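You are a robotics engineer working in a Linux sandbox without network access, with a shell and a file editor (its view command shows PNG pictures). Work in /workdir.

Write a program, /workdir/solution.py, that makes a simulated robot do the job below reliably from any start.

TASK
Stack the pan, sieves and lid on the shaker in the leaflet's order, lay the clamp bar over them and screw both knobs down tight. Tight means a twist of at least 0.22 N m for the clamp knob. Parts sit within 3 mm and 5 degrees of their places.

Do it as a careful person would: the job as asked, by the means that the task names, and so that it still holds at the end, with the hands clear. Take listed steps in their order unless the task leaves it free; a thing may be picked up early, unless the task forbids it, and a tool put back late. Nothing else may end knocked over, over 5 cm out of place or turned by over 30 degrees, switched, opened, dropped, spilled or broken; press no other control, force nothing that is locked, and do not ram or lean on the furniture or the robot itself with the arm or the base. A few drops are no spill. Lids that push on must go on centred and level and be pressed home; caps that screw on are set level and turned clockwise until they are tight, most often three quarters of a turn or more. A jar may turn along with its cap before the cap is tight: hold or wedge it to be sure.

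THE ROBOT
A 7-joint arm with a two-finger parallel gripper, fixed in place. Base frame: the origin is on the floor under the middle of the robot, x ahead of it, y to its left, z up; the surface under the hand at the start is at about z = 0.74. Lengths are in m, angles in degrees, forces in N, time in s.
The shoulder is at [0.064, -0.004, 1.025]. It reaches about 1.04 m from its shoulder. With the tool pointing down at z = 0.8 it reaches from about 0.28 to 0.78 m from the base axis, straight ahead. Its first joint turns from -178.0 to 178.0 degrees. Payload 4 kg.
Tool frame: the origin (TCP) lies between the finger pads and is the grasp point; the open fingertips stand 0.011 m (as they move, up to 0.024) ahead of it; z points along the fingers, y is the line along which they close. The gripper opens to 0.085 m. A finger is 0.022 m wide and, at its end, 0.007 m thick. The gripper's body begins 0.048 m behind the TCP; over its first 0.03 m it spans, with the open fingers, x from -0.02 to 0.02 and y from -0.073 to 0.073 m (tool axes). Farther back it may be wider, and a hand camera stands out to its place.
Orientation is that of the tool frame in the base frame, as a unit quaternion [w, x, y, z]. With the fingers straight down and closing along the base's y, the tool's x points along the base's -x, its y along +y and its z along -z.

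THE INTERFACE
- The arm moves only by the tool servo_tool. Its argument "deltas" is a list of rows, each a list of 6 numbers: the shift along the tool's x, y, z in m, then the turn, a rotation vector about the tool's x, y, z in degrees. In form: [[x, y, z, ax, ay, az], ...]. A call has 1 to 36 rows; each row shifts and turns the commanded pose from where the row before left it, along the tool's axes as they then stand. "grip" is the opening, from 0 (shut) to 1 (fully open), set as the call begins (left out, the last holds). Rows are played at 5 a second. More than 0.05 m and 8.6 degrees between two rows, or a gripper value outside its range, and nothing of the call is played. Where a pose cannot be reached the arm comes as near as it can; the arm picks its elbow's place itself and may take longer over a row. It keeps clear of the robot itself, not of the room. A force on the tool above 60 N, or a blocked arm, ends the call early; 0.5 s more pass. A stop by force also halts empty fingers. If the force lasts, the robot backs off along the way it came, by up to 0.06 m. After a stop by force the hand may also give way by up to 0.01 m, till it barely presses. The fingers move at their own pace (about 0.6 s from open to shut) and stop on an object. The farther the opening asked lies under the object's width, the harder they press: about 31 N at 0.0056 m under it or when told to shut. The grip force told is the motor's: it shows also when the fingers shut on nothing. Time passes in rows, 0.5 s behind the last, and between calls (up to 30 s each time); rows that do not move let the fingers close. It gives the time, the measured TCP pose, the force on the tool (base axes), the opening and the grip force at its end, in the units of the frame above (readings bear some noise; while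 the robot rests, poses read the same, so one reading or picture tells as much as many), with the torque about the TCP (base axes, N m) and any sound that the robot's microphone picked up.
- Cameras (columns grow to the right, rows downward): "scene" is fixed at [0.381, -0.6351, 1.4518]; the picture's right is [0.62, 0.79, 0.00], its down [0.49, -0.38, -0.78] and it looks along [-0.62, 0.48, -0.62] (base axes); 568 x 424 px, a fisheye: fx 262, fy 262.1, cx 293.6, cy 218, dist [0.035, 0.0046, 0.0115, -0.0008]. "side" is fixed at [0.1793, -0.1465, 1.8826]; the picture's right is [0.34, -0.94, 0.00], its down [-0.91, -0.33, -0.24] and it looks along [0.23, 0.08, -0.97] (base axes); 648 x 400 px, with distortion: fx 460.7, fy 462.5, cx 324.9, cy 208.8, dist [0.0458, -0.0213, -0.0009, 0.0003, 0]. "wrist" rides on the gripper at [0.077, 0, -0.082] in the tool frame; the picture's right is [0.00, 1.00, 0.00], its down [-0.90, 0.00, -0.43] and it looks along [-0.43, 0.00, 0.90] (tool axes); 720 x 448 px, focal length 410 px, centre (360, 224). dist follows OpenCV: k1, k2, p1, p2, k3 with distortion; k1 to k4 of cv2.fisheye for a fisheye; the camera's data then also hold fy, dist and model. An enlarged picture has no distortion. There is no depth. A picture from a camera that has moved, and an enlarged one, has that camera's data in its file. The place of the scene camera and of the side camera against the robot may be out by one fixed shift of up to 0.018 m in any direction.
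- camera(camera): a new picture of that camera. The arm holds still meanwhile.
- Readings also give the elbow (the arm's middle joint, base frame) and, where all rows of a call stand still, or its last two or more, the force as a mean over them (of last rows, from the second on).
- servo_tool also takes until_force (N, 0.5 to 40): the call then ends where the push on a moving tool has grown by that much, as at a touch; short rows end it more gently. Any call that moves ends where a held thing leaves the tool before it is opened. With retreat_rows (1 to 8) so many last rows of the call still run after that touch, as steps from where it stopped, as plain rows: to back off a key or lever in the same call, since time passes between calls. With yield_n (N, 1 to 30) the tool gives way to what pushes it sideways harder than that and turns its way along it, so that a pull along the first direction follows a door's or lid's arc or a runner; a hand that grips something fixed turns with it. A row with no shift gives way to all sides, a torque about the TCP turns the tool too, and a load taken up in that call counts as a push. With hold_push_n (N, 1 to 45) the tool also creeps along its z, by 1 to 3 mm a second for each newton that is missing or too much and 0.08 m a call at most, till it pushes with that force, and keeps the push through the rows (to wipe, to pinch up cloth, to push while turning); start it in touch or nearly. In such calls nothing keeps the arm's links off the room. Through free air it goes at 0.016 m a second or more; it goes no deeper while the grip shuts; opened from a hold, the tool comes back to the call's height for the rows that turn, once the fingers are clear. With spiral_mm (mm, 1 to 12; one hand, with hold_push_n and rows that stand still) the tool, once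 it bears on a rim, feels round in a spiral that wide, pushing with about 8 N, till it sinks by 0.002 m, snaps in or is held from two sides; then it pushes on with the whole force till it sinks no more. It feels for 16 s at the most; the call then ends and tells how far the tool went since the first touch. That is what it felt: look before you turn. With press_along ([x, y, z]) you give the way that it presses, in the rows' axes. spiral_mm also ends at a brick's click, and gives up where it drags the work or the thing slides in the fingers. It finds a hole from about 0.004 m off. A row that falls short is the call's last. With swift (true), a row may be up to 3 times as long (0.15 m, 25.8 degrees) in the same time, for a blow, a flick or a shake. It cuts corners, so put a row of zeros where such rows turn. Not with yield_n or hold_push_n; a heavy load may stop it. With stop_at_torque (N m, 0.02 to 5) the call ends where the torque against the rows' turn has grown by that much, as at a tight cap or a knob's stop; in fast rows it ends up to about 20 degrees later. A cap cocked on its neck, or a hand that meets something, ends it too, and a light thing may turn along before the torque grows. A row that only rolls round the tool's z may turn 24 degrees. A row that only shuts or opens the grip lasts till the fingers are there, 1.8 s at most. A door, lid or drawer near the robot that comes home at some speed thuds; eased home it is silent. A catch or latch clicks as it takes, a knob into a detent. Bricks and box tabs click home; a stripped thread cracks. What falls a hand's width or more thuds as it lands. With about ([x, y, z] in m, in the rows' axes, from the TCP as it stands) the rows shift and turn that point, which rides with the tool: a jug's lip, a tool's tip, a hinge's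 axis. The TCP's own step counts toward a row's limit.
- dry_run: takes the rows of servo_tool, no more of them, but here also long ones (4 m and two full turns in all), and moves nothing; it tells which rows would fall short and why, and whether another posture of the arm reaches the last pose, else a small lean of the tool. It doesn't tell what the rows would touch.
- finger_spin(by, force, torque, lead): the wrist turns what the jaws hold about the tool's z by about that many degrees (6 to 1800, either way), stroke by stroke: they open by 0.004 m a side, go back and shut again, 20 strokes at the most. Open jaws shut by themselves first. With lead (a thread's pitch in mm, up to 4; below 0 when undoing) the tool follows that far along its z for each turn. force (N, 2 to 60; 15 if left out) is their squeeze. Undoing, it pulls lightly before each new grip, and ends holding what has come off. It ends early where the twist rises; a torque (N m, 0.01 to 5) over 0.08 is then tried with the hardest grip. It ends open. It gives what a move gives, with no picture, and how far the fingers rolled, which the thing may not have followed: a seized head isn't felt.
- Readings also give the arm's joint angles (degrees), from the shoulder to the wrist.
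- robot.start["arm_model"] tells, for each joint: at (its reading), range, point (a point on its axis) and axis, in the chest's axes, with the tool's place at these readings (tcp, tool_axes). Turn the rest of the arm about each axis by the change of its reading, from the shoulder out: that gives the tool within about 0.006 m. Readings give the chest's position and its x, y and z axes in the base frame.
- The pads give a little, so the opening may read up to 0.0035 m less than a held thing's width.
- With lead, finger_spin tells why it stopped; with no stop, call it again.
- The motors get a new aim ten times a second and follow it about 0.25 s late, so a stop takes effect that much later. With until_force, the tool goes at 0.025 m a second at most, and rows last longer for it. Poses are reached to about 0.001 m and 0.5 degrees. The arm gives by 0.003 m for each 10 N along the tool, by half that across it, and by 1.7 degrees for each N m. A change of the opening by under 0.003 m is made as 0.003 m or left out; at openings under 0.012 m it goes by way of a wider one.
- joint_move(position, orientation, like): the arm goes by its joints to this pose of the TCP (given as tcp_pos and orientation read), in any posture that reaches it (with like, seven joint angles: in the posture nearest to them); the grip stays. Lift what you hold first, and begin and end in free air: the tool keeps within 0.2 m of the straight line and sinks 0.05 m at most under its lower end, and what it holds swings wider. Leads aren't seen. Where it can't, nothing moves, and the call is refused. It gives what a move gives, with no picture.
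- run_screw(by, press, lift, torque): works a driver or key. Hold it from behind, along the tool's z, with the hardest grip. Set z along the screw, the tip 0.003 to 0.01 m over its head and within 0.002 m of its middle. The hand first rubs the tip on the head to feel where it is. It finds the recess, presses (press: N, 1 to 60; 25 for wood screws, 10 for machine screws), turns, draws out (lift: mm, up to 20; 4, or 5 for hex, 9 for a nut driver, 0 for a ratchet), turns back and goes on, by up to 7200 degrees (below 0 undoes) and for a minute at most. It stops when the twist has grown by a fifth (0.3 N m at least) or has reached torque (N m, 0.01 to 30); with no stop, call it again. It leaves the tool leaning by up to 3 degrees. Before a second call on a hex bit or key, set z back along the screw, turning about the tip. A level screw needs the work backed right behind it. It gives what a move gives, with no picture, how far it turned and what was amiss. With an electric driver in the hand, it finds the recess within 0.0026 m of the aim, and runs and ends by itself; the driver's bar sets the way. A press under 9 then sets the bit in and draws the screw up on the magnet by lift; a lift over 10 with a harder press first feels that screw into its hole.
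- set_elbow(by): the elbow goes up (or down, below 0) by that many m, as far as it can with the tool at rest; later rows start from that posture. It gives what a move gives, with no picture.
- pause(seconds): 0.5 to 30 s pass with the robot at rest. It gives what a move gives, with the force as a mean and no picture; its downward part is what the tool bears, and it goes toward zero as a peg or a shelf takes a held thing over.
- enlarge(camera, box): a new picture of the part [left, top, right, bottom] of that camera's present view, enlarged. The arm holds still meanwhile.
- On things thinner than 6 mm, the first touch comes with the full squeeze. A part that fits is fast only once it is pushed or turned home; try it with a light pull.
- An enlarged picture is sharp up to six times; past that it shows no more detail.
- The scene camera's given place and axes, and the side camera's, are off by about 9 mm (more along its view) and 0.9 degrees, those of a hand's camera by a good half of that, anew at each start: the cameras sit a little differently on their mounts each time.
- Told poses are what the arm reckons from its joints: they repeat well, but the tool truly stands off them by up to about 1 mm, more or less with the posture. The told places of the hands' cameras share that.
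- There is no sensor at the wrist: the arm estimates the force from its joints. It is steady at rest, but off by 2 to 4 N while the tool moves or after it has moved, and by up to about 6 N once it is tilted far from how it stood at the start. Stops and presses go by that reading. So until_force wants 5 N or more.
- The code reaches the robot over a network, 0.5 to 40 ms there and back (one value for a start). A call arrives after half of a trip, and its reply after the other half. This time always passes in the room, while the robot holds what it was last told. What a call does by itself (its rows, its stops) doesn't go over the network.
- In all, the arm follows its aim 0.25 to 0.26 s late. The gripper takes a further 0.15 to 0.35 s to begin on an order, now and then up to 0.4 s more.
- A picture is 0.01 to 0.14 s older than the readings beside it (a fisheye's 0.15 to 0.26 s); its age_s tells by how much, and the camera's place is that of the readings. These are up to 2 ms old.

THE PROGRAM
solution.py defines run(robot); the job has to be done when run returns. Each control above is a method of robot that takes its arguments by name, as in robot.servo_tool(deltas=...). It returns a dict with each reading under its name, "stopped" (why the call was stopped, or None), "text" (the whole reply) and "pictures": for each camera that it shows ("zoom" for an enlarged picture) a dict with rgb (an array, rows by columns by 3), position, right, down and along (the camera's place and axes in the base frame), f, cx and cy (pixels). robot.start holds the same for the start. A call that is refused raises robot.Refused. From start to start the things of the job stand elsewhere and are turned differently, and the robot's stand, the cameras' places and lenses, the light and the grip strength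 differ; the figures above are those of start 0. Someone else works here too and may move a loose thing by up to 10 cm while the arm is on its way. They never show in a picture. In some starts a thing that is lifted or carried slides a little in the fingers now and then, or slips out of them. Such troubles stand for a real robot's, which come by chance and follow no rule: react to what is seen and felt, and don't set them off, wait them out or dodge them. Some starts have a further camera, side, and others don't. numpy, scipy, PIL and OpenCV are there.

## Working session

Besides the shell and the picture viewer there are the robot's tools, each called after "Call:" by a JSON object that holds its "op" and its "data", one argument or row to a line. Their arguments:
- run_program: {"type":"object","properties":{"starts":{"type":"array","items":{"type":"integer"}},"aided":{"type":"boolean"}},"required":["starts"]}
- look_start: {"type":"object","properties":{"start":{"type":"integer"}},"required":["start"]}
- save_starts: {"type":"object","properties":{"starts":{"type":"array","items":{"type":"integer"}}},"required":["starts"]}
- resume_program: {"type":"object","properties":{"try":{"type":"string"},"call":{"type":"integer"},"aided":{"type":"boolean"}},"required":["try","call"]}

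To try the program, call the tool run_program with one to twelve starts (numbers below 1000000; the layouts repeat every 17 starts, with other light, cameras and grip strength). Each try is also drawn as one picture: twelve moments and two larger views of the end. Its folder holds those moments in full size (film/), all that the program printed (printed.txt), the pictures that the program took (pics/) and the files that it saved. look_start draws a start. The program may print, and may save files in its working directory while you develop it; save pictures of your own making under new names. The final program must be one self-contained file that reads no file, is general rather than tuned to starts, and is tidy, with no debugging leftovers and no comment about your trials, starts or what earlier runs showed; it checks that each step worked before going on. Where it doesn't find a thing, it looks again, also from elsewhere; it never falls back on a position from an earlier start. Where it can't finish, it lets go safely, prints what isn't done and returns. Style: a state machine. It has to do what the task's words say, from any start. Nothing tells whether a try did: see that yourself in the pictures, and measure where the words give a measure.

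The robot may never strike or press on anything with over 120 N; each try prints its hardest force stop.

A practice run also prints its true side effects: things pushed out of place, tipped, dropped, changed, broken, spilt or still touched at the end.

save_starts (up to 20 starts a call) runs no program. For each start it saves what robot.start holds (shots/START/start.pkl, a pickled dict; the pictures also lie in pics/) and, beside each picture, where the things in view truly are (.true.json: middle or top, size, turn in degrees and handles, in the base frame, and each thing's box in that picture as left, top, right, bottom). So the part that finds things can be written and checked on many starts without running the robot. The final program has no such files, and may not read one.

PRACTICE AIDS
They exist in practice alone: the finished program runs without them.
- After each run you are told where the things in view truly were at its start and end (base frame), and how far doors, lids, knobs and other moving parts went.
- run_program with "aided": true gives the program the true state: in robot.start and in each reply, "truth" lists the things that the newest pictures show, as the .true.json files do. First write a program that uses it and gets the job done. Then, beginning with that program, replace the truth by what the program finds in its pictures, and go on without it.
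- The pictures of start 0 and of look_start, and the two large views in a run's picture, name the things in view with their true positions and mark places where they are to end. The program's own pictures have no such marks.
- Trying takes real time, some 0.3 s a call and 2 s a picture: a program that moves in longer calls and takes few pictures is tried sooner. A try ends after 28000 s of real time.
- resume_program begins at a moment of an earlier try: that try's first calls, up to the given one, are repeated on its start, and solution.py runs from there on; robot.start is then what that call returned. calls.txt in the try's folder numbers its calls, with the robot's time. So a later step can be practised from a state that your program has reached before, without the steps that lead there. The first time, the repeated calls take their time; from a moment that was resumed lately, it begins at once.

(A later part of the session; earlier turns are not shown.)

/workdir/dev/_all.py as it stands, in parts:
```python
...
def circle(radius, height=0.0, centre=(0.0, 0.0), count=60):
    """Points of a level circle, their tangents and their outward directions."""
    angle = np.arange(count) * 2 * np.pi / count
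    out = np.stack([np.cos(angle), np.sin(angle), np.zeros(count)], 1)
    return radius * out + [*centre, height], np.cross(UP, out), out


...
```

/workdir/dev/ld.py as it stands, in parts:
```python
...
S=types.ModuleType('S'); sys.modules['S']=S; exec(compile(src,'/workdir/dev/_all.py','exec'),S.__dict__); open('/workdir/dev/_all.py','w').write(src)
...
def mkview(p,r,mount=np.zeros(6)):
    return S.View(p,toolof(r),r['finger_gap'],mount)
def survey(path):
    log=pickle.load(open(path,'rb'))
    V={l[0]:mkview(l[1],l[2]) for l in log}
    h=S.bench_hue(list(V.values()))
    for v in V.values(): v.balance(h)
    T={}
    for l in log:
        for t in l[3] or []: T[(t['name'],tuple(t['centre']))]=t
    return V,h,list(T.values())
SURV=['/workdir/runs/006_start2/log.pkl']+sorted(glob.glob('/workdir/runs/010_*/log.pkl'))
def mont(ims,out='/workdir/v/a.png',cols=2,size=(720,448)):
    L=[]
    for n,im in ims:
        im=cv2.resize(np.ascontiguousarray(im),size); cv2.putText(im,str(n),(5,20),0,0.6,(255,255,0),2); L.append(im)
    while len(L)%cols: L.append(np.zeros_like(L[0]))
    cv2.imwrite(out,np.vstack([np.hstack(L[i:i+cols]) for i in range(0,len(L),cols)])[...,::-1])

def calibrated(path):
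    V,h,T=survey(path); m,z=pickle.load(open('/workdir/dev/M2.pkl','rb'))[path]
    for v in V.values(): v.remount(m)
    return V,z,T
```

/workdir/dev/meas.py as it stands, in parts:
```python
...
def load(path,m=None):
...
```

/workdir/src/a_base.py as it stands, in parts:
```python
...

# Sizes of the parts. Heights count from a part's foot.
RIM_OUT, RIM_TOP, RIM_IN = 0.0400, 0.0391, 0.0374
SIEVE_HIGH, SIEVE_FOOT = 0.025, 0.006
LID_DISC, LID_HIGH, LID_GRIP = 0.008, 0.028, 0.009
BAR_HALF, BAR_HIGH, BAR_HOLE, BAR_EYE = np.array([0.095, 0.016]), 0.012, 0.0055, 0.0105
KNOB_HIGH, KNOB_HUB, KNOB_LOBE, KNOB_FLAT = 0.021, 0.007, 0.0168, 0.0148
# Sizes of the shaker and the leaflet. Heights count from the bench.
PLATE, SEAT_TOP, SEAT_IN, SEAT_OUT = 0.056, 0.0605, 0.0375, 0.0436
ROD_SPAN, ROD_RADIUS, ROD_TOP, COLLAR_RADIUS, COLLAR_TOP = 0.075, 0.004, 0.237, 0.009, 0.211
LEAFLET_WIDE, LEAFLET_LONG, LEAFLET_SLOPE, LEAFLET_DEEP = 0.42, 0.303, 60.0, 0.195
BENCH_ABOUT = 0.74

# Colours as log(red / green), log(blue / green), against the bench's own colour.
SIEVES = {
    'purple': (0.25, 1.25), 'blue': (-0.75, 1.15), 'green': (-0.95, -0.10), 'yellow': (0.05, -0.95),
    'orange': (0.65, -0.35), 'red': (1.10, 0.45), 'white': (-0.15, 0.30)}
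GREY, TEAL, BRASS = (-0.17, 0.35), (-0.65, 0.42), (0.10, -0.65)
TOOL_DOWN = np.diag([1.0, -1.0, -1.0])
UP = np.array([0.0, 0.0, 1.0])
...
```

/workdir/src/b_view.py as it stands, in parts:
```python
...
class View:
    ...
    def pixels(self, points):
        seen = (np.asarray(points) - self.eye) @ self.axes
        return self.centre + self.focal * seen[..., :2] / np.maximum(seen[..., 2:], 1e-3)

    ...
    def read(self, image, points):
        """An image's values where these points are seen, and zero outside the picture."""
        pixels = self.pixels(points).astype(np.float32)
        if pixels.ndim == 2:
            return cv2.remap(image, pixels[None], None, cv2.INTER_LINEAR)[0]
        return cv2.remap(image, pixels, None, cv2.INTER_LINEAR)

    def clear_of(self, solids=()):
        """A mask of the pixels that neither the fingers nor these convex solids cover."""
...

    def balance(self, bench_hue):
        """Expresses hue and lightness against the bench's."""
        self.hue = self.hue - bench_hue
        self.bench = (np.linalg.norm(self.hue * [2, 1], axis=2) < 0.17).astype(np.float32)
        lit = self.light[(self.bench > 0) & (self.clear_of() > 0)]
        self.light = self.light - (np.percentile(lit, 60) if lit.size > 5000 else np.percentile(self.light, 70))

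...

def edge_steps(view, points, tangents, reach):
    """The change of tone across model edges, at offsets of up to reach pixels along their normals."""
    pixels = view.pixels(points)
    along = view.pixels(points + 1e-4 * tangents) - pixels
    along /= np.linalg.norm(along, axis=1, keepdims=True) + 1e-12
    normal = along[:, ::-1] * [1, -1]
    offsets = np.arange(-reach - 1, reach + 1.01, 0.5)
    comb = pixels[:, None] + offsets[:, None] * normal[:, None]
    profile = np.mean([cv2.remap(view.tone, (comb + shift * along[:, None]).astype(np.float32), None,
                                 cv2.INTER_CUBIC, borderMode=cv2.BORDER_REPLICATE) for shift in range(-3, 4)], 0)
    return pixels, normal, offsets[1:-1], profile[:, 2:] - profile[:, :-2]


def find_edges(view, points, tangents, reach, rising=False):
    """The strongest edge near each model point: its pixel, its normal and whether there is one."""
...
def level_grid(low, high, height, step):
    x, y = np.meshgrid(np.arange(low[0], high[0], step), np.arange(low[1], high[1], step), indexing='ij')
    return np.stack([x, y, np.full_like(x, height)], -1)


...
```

View /workdir/v/a.png

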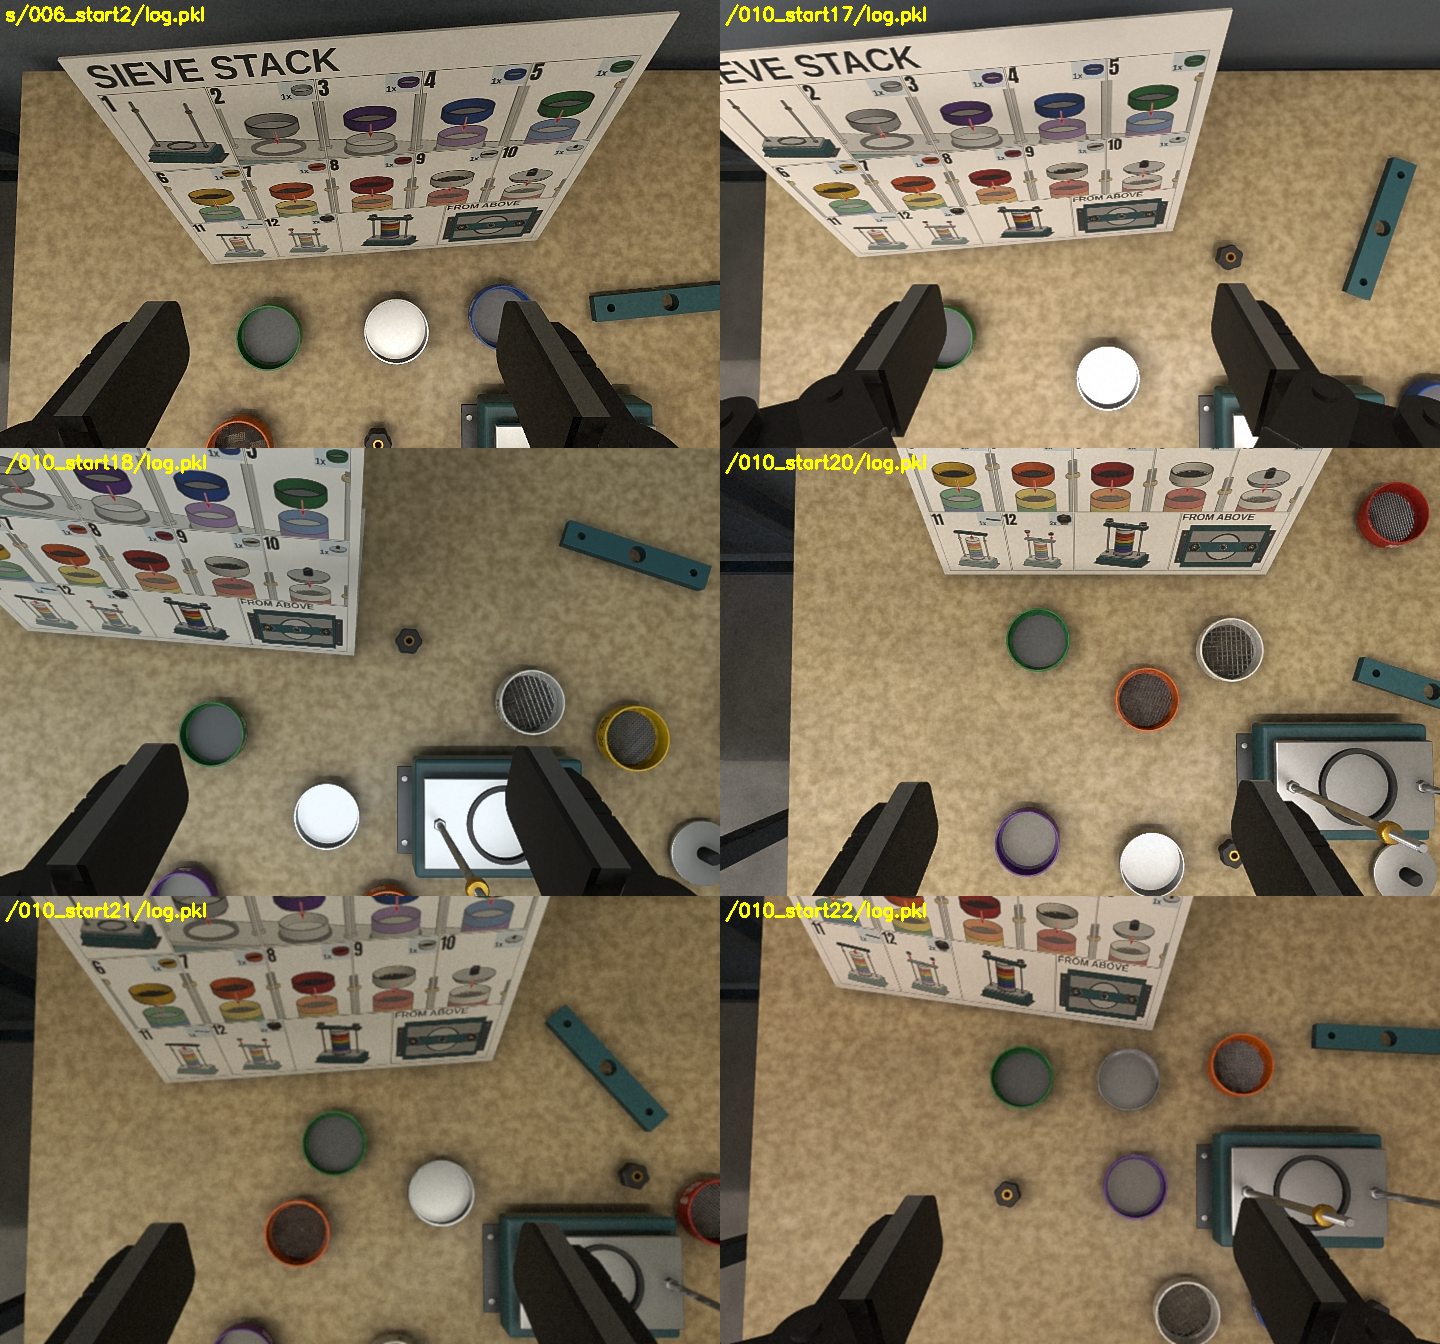

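```bash
cd /workdir/dev && cat > t12.py <<'E'
from ld import *
for r in ('007','008'):
    log=pickle.load(open(f'/workdir/runs/{r}_start2/log.pkl','rb'))
    print([(l[0],l[2]['tcp_pos'],l[2]['finger_gap'],round(l[1]['f'])) for l in log])
    mont([(l[0],l[1]['rgb']) for l in log][:16],out=f'/workdir/v/{r}.png',cols=4,size=(450,280))
E
python3 t12.py
```

```text
[('sieve0', [0.3377, -0.3803, 0.8445], 0.0257, 410), ('sieve1', [0.3385, -0.3807, 0.7769], 0.0257, 410), ('sieve2', [0.3384, -0.3807, 0.8358], 0.0035, 410), ('sieve3', [0.3055, -0.2774, 1.1891], 0.0035, 883), ('lid0', [0.3852, -0.5484, 0.8446], 0.0429, 410), ('lid1', [0.3853, -0.5476, 0.7759], 0.0429, 410), ('lid2', [0.3853, -0.5484, 0.8355], 0.0179, 410), ('lid3', [0.2706, -0.2939, 1.1947], 0.0179, 883), ('knob0', [0.4905, -0.3281, 0.8404], 0.0507, 410), ('knob1', [0.4906, -0.3282, 0.772], 0.0507, 410), ('knob2', [0.492, -0.3283, 0.8324], 0.0296, 410), ('knob3', [0.2714, -0.2977, 1.1904], 0.0296, 883), ('bar0', [0.5751, -0.2441, 0.834], 0.0558, 410), ('bar2', [0.5745, -0.2437, 0.824], 0.032, 410)]
[('barhover', [0.3887, -0.1002, 1.0125], 0.032, 410), ('bardown', [0.3894, -0.1002, 0.9751], 0.032, 410), ('baroff', [0.3883, -0.1002, 1.0599], 0.0515, 410), ('knobhover', [0.3885, -0.1754, 1.0252], 0.0296, 410), ('knobdown', [0.3896, -0.1752, 1.0024], 0.0296, 410), ('spin0', [0.3892, -0.175, 1.0009], 0.0449, 410), ('spin1', [0.3887, -0.1751, 0.9988], 0.0449, 410), ('spin2', [0.3892, -0.175, 0.9987], 0.0449, 410), ('end', [0.3896, -0.1749, 1.0587], 0.0449, 410)]
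```

View /workdir/v/007.png

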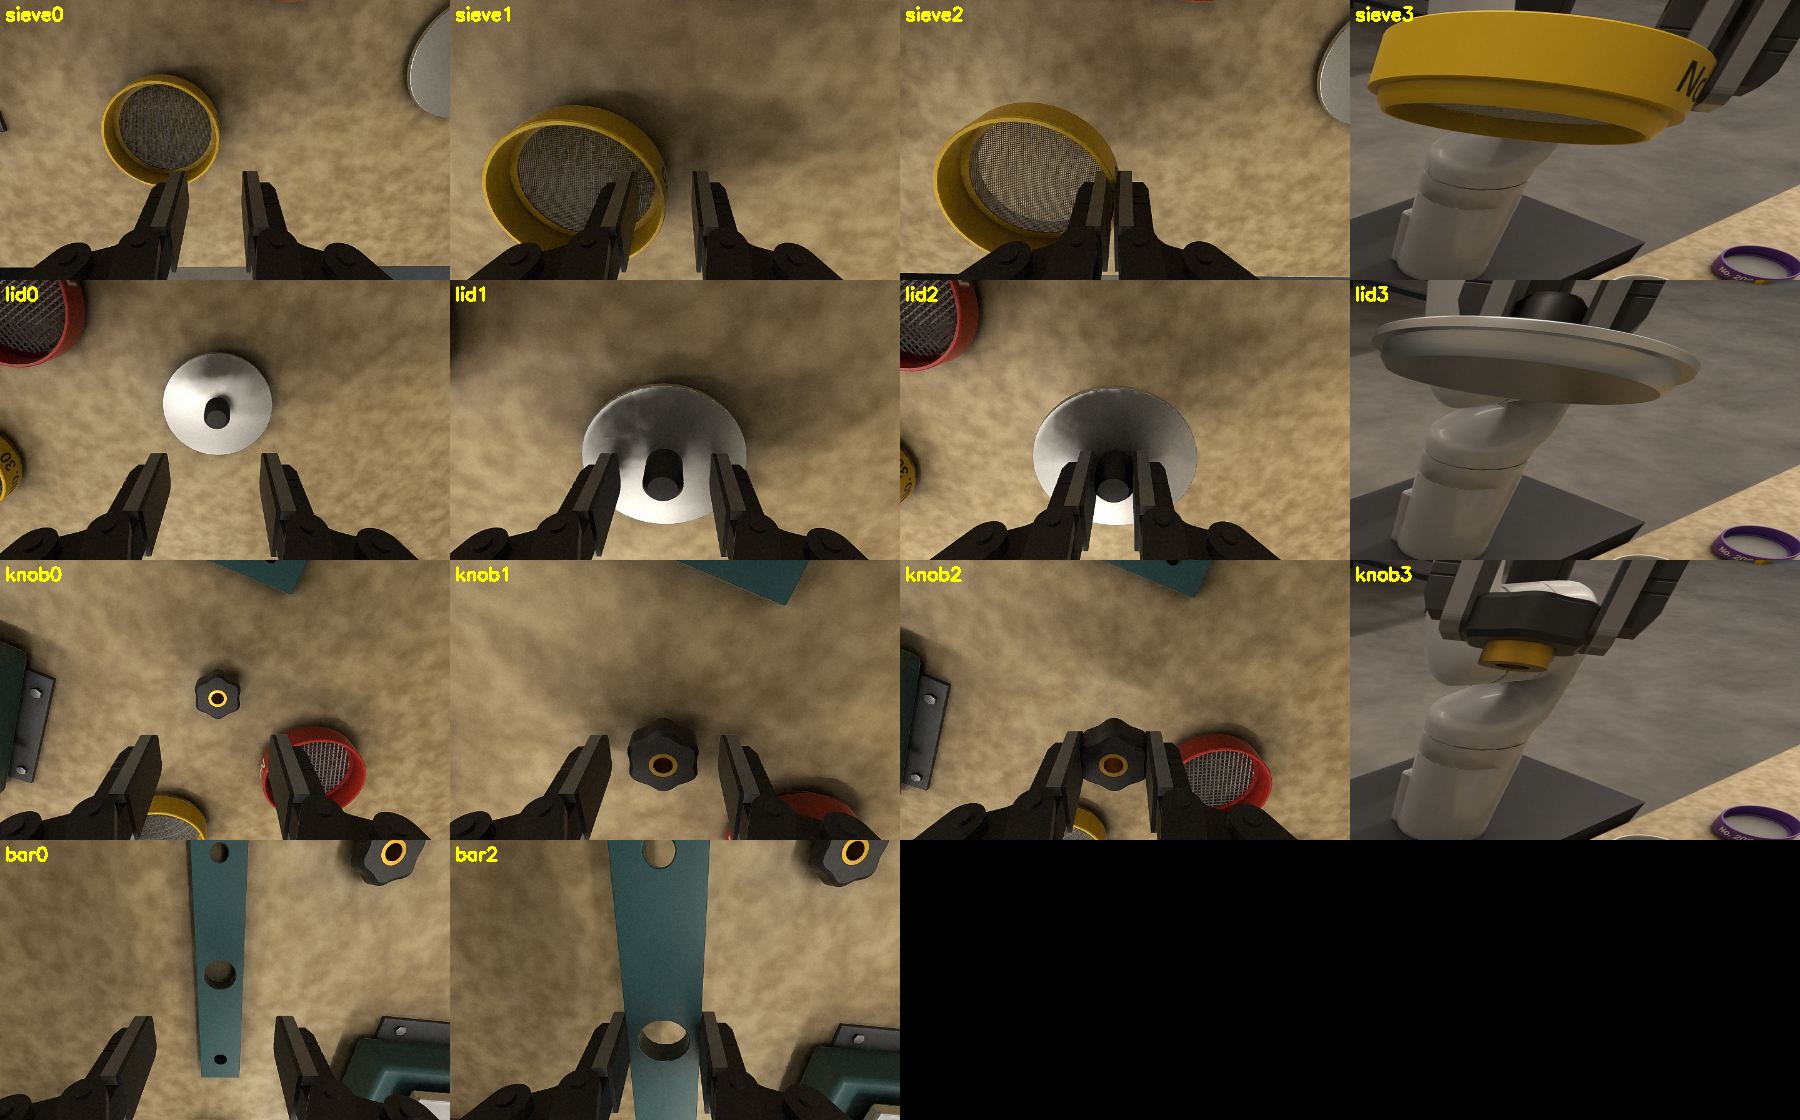

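View /workdir/v/008.png

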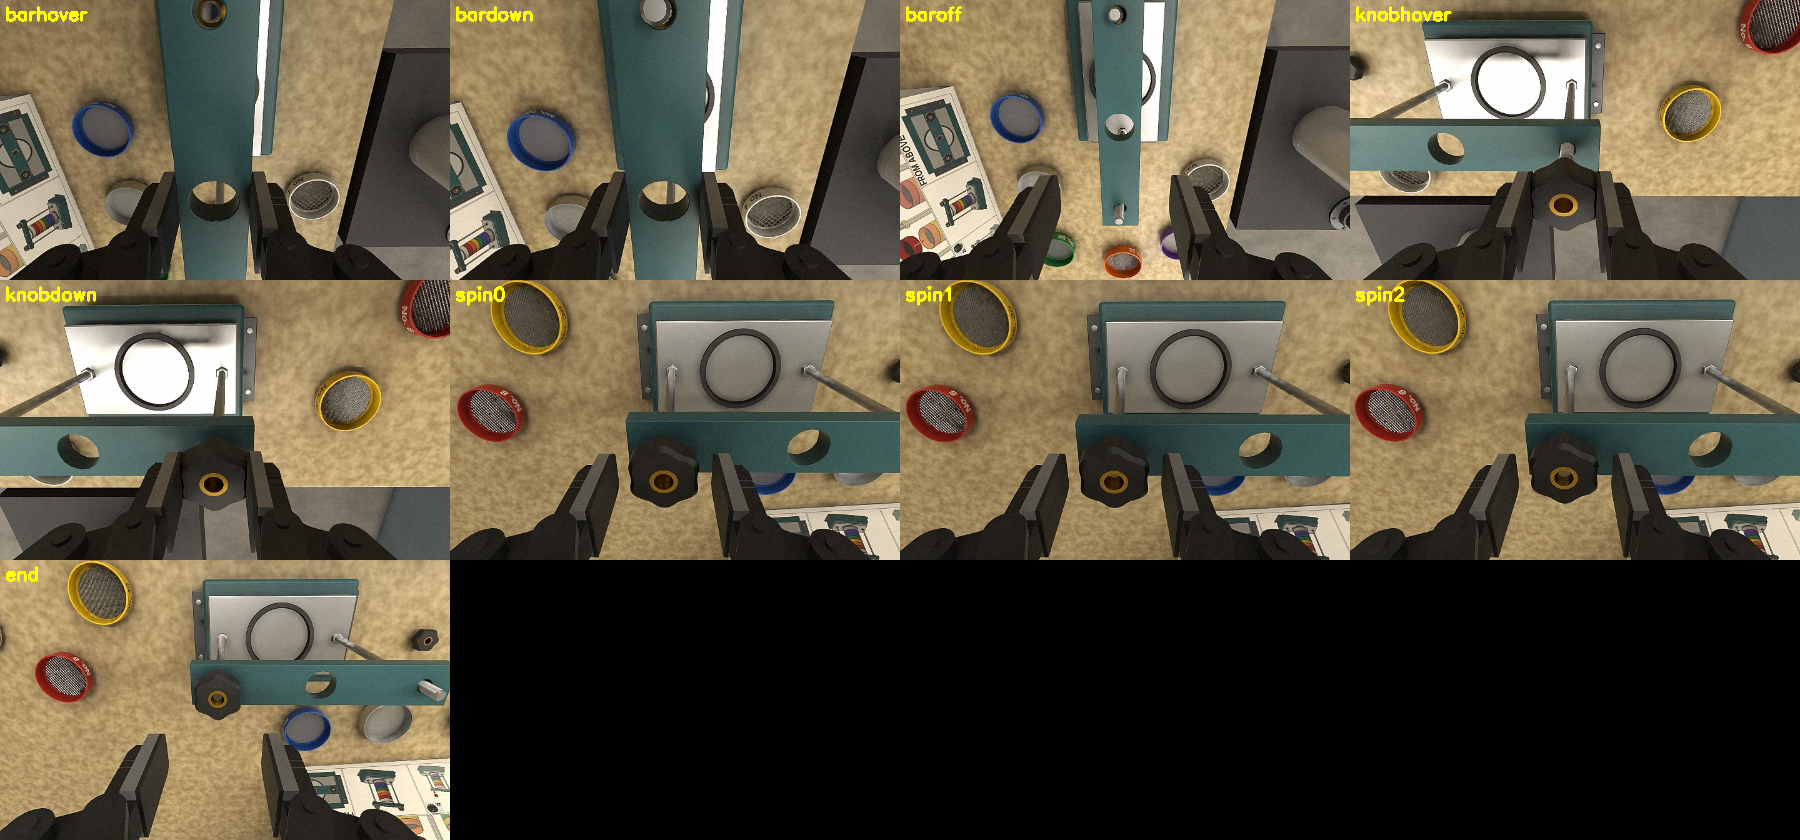

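```bash
cd /workdir/dev && cat > t13.py <<'E'
from ld import *
m,z=pickle.load(open('M2.pkl','rb'))[SURV[0]]
V={}
for r in ('007','008'):
    log=pickle.load(open(f'/workdir/runs/{r}_start2/log.pkl','rb'))
    for l in log: V[l[0]]=mkview(l[1],l[2],m)
def rect(n,c,h,half):
    g=S.level_grid(np.array(c)-half,np.array(c)+half,h,2*half/500)[:500,:500]
    im=V[n].read(V[n].rgb,g).copy(); im=(255*(im/255.)**0.7).astype('u1')
    k=500/(2*half)
    for t in np.arange(-half//0.005+1,half/0.005)*0.005:
        p=int(250+t*k); cv2.line(im,(p,247),(p,253),(255,0,0),1); cv2.line(im,(247,p),(253,p),(255,0,0),1)
    return (n,im)
mont([rect('knob1',(0.4905,-0.3281),0.761,0.025),rect('knob0',(0.4905,-0.3281),0.761,0.025),rect('lid1',(0.385,-0.548),0.748,0.05),
 rect('baroff',(0.3888,-0.1752),0.963,0.025),rect('baroff',(0.3888,-0.1002),0.963,0.025),rect('lid0',(0.385,-0.548),0.748,0.05)],cols=3,size=(500,500))
# circle fits
def fitc(names,c,h,r,freeh=False):
    x=np.r_[c,h,r]
    for reach in (5,3,2):
        ms=[]
        for n in names:
            v=V[n]; P,T,_=S.circle(x[3],x[2],x[:2],90); ok=v.read(v.clear_of(),P)>0.9
            e,nn,f=S.find_edges(v,P,T,reach); ms.append((v,ok&f,e,nn))
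        def res(y):
            P=S.circle(y[3],y[2] if freeh else h,y[:2],90)[0]
            return np.r_[np.concatenate([((v.pixels(P)-e)*nn).sum(1)[ok] for v,ok,e,nn in ms]),(y[2]-h)*1e-3]
        x=S.least_squares(res,x,loss='soft_l1',f_scale=0.3,x_scale=1e-3).x
    print(names,x*1000,np.median(np.abs(res(x))))
fitc(['knob0','knob1'],(0.4905,-0.3281),0.761,0.006,True)
fitc(['knob0','knob1'],(0.4905,-0.3281),0.761,0.0042,True)
fitc(['lid0','lid1'],(0.385,-0.548),0.748,0.04,True)
fitc(['lid0'],(0.385,-0.548),0.748,0.04,False)
fitc(['lid0','lid1'],(0.385,-0.548),0.768,0.009,True)
fitc(['baroff'],(0.3888,-0.1752),0.963,0.006)
fitc(['baroff'],(0.3888,-0.1002),0.963,0.0105)
E
python3 t13.py
```

```text
['knob0', 'knob1'] [ 491.3223 -328.0889  761.52      5.1687] 0.46927447777284703
['knob0', 'knob1'] [ 490.1934 -328.1355  761.5845    4.1806] 0.19194390816200574
['lid0', 'lid1'] [ 385.3623 -547.2524  749.5311   39.7   ] 0.3439093207928905
['lid0'] [ 384.6788 -547.1449  748.       40.0164] 0.30616007295842096
['lid0', 'lid1'] [ 385.9384 -547.2503  767.1103    8.4002] 0.5958759769776292
['baroff'] [ 387.9665 -174.7425  963.        5.1752] 0.24015566714548173
['baroff'] [ 388.2883 -100.4983  963.       10.9506] 0.15250513388733036
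```

View /workdir/v/a.png

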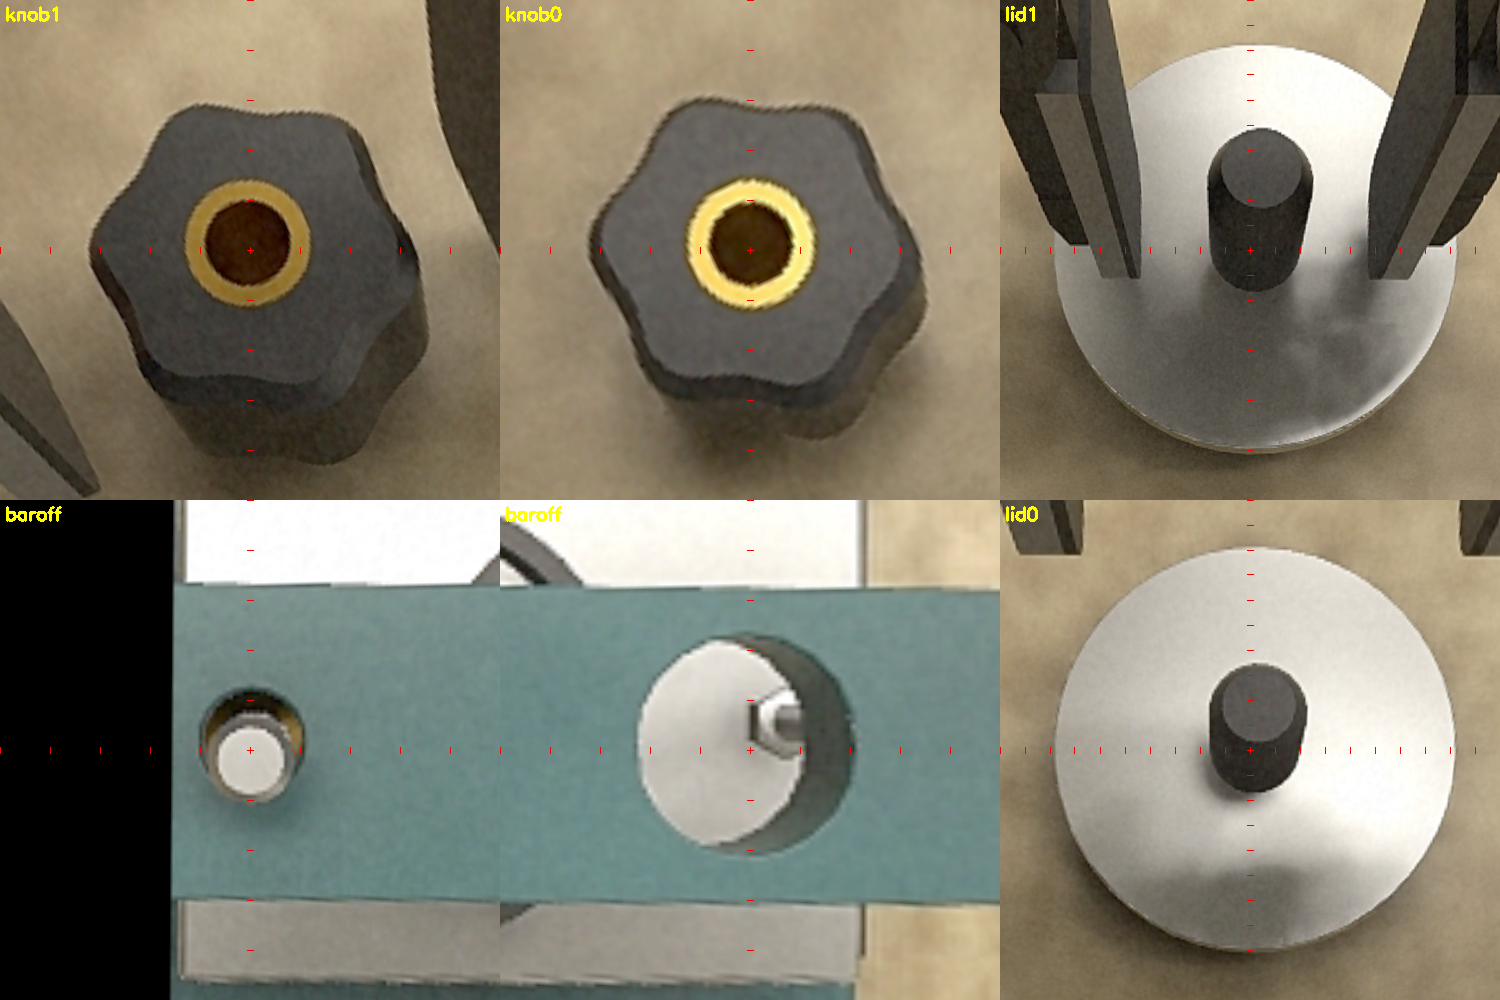

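```bash
cd /workdir/dev && cat > t14.py <<'E'
from ld import *
import collections
D=collections.defaultdict(list)
for d in SURV:
    V,z,T=calibrated(d)
    for n,v in V.items():
        mask=v.clear_of(); g=np.log(v.rgb.mean(2,dtype='f4')+6); tex=np.abs(g-cv2.GaussianBlur(g,(0,0),2))
        for t in T:
            c=t['centre']; name=t['name']
            if name in('leaflet',): continue
            if name=='clamp bar':
                a=np.radians(t['yaw']); P=np.array([[c[0]+s*np.cos(a),c[1]+s*np.sin(a),z+0.012] for s in (-.06,-.05,-.04,-.03,.03,.04,.05,.06)]); F=P; C=P
            elif name=='clamp knob':
                P=S.circle(0.011,z+0.021,c[:2],20)[0]; F=S.circle(0.0052,z+0.021,c[:2],20)[0]; C=F
            else:
                P=S.circle(0.0365,z+0.016,c[:2],40)[0]; F=np.concatenate([S.circle(r,z+0.007,c[:2],20)[0] for r in(0.006,0.01,0.014,0.018,0.022)]); C=S.circle(0.004,z+0.018,c[:2],8)[0]
            if (v.read(mask,P)>0.9).mean()<0.99: continue
            D[name].append(np.r_[np.median(v.read(v.hue,P),0),np.median(v.read(v.light,P)),np.median(v.read(v.hue,F),0),np.median(v.read(v.light,F)),np.median(v.read(tex,F)),np.median(v.read(v.light,C))])
np.set_printoptions(precision=2)
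for k,a in D.items():
    a=np.array(a); print(k,len(a)); print(np.percentile(a,[5,50,95],0))
E
python3 t14.py
```

```text
catch pan 48
[[-0.14  0.22 -0.44 -0.15  0.23 -0.23  0.   -0.22]
 [-0.12  0.26 -0.25 -0.12  0.27  0.1   0.01  0.09]
 [-0.1   0.29  0.33 -0.11  0.32  0.68  0.02  0.69]]
blue sieve 52
[[-0.58  0.64 -0.99 -0.13  0.31 -0.46  0.01 -0.45]
 [-0.39  0.78 -0.82 -0.13  0.32 -0.23  0.01 -0.23]
 [-0.27  0.93 -0.45 -0.11  0.35 -0.02  0.02 -0.02]]
green sieve 35
[[-0.9  -0.36 -1.2  -0.17  0.25 -0.64  0.01 -0.62]
 [-0.66 -0.25 -0.98 -0.15  0.28 -0.36  0.01 -0.36]
 [-0.48 -0.06 -0.76 -0.14  0.29 -0.22  0.02 -0.22]]
orange sieve 40
[[ 0.44 -0.8  -1.12 -0.06  0.19 -0.8   0.03 -0.8 ]
 [ 0.61 -0.45 -0.82 -0.02  0.22 -0.67  0.06 -0.65]
 [ 0.67 -0.06 -0.58  0.01  0.24 -0.42  0.14 -0.36]]
clamp bar 59
[[-0.66  0.31 -0.69 -0.66  0.31 -0.69  0.   -0.69]
 [-0.58  0.32 -0.58 -0.58  0.32 -0.58  0.01 -0.58]
 [-0.45  0.33 -0.36 -0.45  0.33 -0.36  0.03 -0.36]]
clamp knob 121
[[-0.11  0.2  -1.03 -0.1  -0.29 -0.9   0.25 -0.9 ]
 [-0.1   0.25 -0.73  0.06 -0.21 -0.37  0.46 -0.37]
 [-0.07  0.27 -0.43  0.08 -0.08  0.21  0.92  0.21]]
purple sieve 44
[[ 0.09  0.67 -1.06 -0.11  0.24 -0.35  0.   -0.34]
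 [ 0.24  0.8  -0.84 -0.1   0.25 -0.1   0.01 -0.11]
 [ 0.32  1.02 -0.54 -0.09  0.26 -0.02  0.02 -0.03]]
white sieve 52
[[-0.11  0.18 -0.39 -0.09  0.17 -0.69  0.04 -0.69]
 [-0.1   0.21 -0.12 -0.08  0.19 -0.61  0.08 -0.61]
 [-0.08  0.23  0.03 -0.06  0.22 -0.49  0.2  -0.44]]
red sieve 41
[[ 0.71  0.04 -1.19 -0.11  0.21 -0.8   0.06 -0.77]
 [ 0.94  0.09 -1.07 -0.07  0.26 -0.58  0.19 -0.54]
 [ 1.05  0.18 -0.81 -0.01  0.29 -0.19  0.49 -0.14]]
yellow sieve 34
[[ 0.07 -1.47 -0.91 -0.1   0.13 -0.7   0.03 -0.7 ]
 [ 0.11 -1.   -0.73 -0.08  0.18 -0.59  0.07 -0.56]
 [ 0.13 -0.5  -0.39 -0.05  0.24 -0.21  0.13 -0.09]]
sieve lid 42
[[-0.13  0.21 -0.18 -0.14  0.25 -0.34  0.02 -1.27]
 [-0.11  0.25  0.05 -0.12  0.26 -0.05  0.04 -0.96]
 [-0.09  0.29  0.64 -0.11  0.3   0.66  0.06 -0.51]]
```

```bash
cd /workdir && python3 - <<'E'
s=open('src/a_base.py').read()
a=s.index('# Sizes of the parts'); b=s.index('TOOL_DOWN =')
s=s[:a]+'''# Sizes of the parts. Heights count from a part's foot.
RIM_OUT, RIM_IN, MESH_RADIUS = 0.0400, 0.0374, 0.033
SIEVE_HIGH, SIEVE_FOOT, MESH_HIGH = 0.025, 0.006, 0.007
LID_DISC, LID_HIGH, LID_GRIP = 0.0085, 0.028, 0.009
BAR_HALF, BAR_HIGH, BAR_HOLE, BAR_EYE = np.array([0.095, 0.016]), 0.012, 0.0052, 0.011
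KNOB_HIGH, KNOB_HUB, KNOB_RADIUS, KNOB_LOBE, KNOB_BORE, KNOB_BRASS = 0.0213, 0.007, 0.0157, 0.0012, 0.0042, 0.0062
# Sizes of the shaker and the leaflet. Heights count from the bench.
PLATE_HALF, PLATE, SEAT_TOP, SEAT_IN, SEAT_OUT = np.array([0.09, 0.055]), 0.056, 0.0605, 0.0375, 0.0436
ROD_SPAN, ROD_RADIUS, ROD_TOP, COLLAR_RADIUS, COLLAR_TOP = 0.075, 0.004, 0.237, 0.009, 0.211
LEAFLET_WIDE, LEAFLET_LONG, LEAFLET_SLOPE, LEAFLET_DEEP = 0.42, 0.303, 60.0, 0.195
BENCH_ABOUT, WORK_AREA = 0.74, np.array([[0.1, -0.8], [1.05, 0.7]])

# Colours as log(red / green), log(blue / green) in white light.
SIEVES = {'purple': (0.35, 0.56), 'blue': (-0.28, 0.54), 'green': (-0.55, -0.49), 'yellow': (0.22, -1.24),
          'orange': (0.72, -0.69), 'red': (1.05, -0.15), 'white': (0.0, 0.0)}
WOOD, TEAL, BRASS = np.float32([0.11, -0.24]), np.float32([-0.47, 0.08]), np.float32([0.2, -0.8])
'''+s[b:]
open('src/a_base.py','w').write(s)

s=open('src/b_view.py').read()
a=s.index('    def balance('); b=s.index('def edge_steps')
s=s[:a]+'''    def balance(self, wood):
        """Takes the light's colour out of the hue, and measures lightness against the bench's."""
        self.bench = (np.linalg.norm((self.hue - wood) * [2, 1], axis=2) < 0.17).astype(np.float32)
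        self.hue = self.hue - wood + WOOD
        lit = self.light[(self.bench > 0) & (self.clear_of() > 0)]
        self.light = self.light - (np.percentile(lit, 60) if lit.size > 5000 else np.percentile(self.light, 70))

    def like(self, colour):
        """From 0 to 1 for each pixel: how near it is to this colour."""
        return np.exp(-(colour_miss(self.hue, colour) / 0.15) ** 2)


def colour_miss(hue, colour):
    """The distance of a hue from a colour, which gloss may pale and shade may deepen."""
    colour = np.float32(colour)
    depth = np.clip(hue @ colour / max(colour @ colour, 1e-6), 0.6, 1.8)
    return np.linalg.norm(hue - depth[..., None] * colour, axis=-1)


def wood_hue(views):
    """The bench's hue in this light: the commonest warm colour in these pictures."""
    hues = np.concatenate([view.hue[::4, ::4][view.light[::4, ::4] > 4] for view in views])
    warm = hues[hues[:, 0] - hues[:, 1] > np.percentile(hues[:, 0] - hues[:, 1], 60)]
    return np.median(warm, 0).astype(np.float32)


class Chart:
    """A raster of a level plane, with rows along x, on which several views are laid over one another."""
    STEP = 0.00125

    def __init__(self, views, masks, area, height):
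        self.views, self.origin = views, np.r_[area[0], height]
        self.shape = tuple(int(count) for count in (area[1] - area[0]) / self.STEP)
        self.weights = [self.lay(view, mask) / (view.eye[2] - height) ** 2 for view, mask in zip(views, masks)]
        self.seen = (sum(self.weights) > 0.5).astype(np.float32)

    def lay(self, view, image):
        seen = view.axes.T @ np.column_stack([(0, self.STEP, 0), (self.STEP, 0, 0), self.origin - view.eye])
        homography = np.vstack([view.focal * seen[:2] + view.centre[:, None] * seen[2], seen[2]])
        return cv2.warpPerspective(image, homography, self.shape[::-1], flags=cv2.INTER_LINEAR | cv2.WARP_INVERSE_MAP)

    def blend(self, layers):
        return sum(layer * weight for layer, weight in zip(layers, self.weights)) / (sum(self.weights) + 1e-3)

    def mean(self, image_of):
        return self.blend(self.lay(view, np.float32(image_of(view))) for view in self.views)

    def offsets(self, reach):
        """The x and y of the cells of a square kernel."""
        line = np.arange(-int(reach / self.STEP) - 1, int(reach / self.STEP) + 2, dtype=np.float32) * self.STEP
        return np.meshgrid(line, line, indexing='ij')

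    def average(self, layer, kernel, weight=1.0):
        """A layer's weighted mean under a kernel round each cell; it fades where most of that is unseen."""
        kernel = np.float32(kernel) / np.sum(kernel)
        seen = np.maximum(cv2.filter2D(self.seen, -1, kernel, borderType=cv2.BORDER_CONSTANT), 0.6)
        return cv2.filter2D(layer, -1, np.float32(kernel * weight), borderType=cv2.BORDER_CONSTANT) / seen

    def in_ring(self, layer, inner, outer):
        radius = np.hypot(*self.offsets(outer))
        return self.average(layer, (radius >= inner) & (radius <= outer))

    def round_edges(self, inner, outer):
        """From 0 to 1 for each cell: how well edges run round it between these radii."""
        slopes = []
        for view in self.views:
            tone = self.lay(view, view.tone)
            dx, dy = (cv2.Sobel(tone, -1, *order, scale=0.125) for order in ((0, 1), (1, 0)))
            xx, yy, xy = (cv2.transform(product, np.ones((1, 3))) for product in (dx * dx, dy * dy, dx * dy))
            slopes.append(np.stack([xx - yy, 2 * xy]) / (xx + yy + 0.1))
        x, y = self.offsets(outer)
        ring, angle = (np.hypot(x, y) >= inner) & (np.hypot(x, y) <= outer), 2 * np.arctan2(y, x)
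        return sum(self.average(layer, ring, wave(angle)) for layer, wave in zip(self.blend(slopes), (np.cos, np.sin)))

    def peaks(self, score, least, apart):
        """The x and y of the score's summits, the highest first."""
        score, places = score.copy(), []
        while score.max() > least and len(places) < 20:
            row, column = np.unravel_index(score.argmax(), score.shape)
            places.append(self.origin[:2] + self.STEP * np.array([row, column]))
            cv2.circle(score, (int(column), int(row)), int(apart / self.STEP), 0, -1)
        return places


'''+s[b:]
open('src/b_view.py','w').write(s)
s=open('dev/ld.py').read().replace('S.bench_hue','S.wood_hue'); open('dev/ld.py','w').write(s)
E
cd dev; cat > t15.py <<'E'
from ld import *
ims=[]
for d in SURV[:2]+SURV[5:6]:
    V,z,T=calibrated(d); vs=[V[f'v{i}'] for i in range(6)]; ms=[v.clear_of() for v in vs]
    t=time.time()
    c=S.Chart(vs,ms,S.WORK_AREA,z+0.025)
    rgb=np.stack([c.mean(lambda v:v.rgb[...,k]) for k in range(3)],-1)
    r=c.round_edges(0.037,0.041); print(time.time()-t)
    print([ (t['name'][:6],round(float(r[tuple(((np.array(t['centre'][:2])-c.origin[:2])/c.STEP).round().astype(int))]),2)) for t in T], [round(float(r[tuple(((p-c.origin[:2])/c.STEP).round().astype(int))]),2) for p in c.peaks(r,0.1,0.04)])
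    ims+=[('',rgb[::-1,::-1].astype('u1')),('',np.repeat((r[::-1,::-1,None].clip(0,1)*255).astype('u1'),3,2))]
mont(ims,size=(750,475))
E
python3 t15.py
```

```text
0.7663369178771973
[('catch ', 0.76), ('purple', 0.91), ('blue s', 0.88), ('green ', 0.89), ('yellow', 0.89), ('orange', 0.9), ('red si', 0.83), ('white ', 0.84), ('sieve ', 0.21), ('clamp ', -0.05), ('clamp ', -0.03), ('clamp ', -0.0), ('leafle', 0.0)] [0.91, 0.91, 0.91, 0.89, 0.89, 0.87, 0.87, 0.84, 0.67, 0.42, 0.34, 0.32, 0.27, 0.25, 0.25, 0.24, 0.24, 0.23, 0.22, 0.21]
0.8141927719116211
[('catch ', 0.87), ('purple', 0.9), ('blue s', 0.9), ('green ', 0.9), ('yellow', 0.82), ('orange', 0.89), ('red si', 0.87), ('white ', 0.76), ('sieve ', 0.12), ('clamp ', -0.06), ('clamp ', 0.07), ('clamp ', -0.0), ('leafle', 0.02)] [0.91, 0.9, 0.9, 0.89, 0.88, 0.87, 0.86, 0.8, 0.5, 0.45, 0.36, 0.32, 0.32, 0.31, 0.3, 0.3, 0.28, 0.25, 0.25, 0.25]
0.5134315490722656
[('catch ', 0.64), ('purple', 0.81), ('blue s', 0.89), ('green ', 0.84), ('yellow', 0.89), ('orange', 0.86), ('red si', 0.87), ('white ', 0.85), ('sieve ', 0.59), ('clamp ', -0.05), ('clamp ', 0.06), ('clamp ', 0.03)] [0.89, 0.89, 0.88, 0.87, 0.86, 0.86, 0.81, 0.67, 0.59, 0.44, 0.42, 0.36, 0.36, 0.35, 0.33, 0.31, 0.28, 0.27, 0.26, 0.26]
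```

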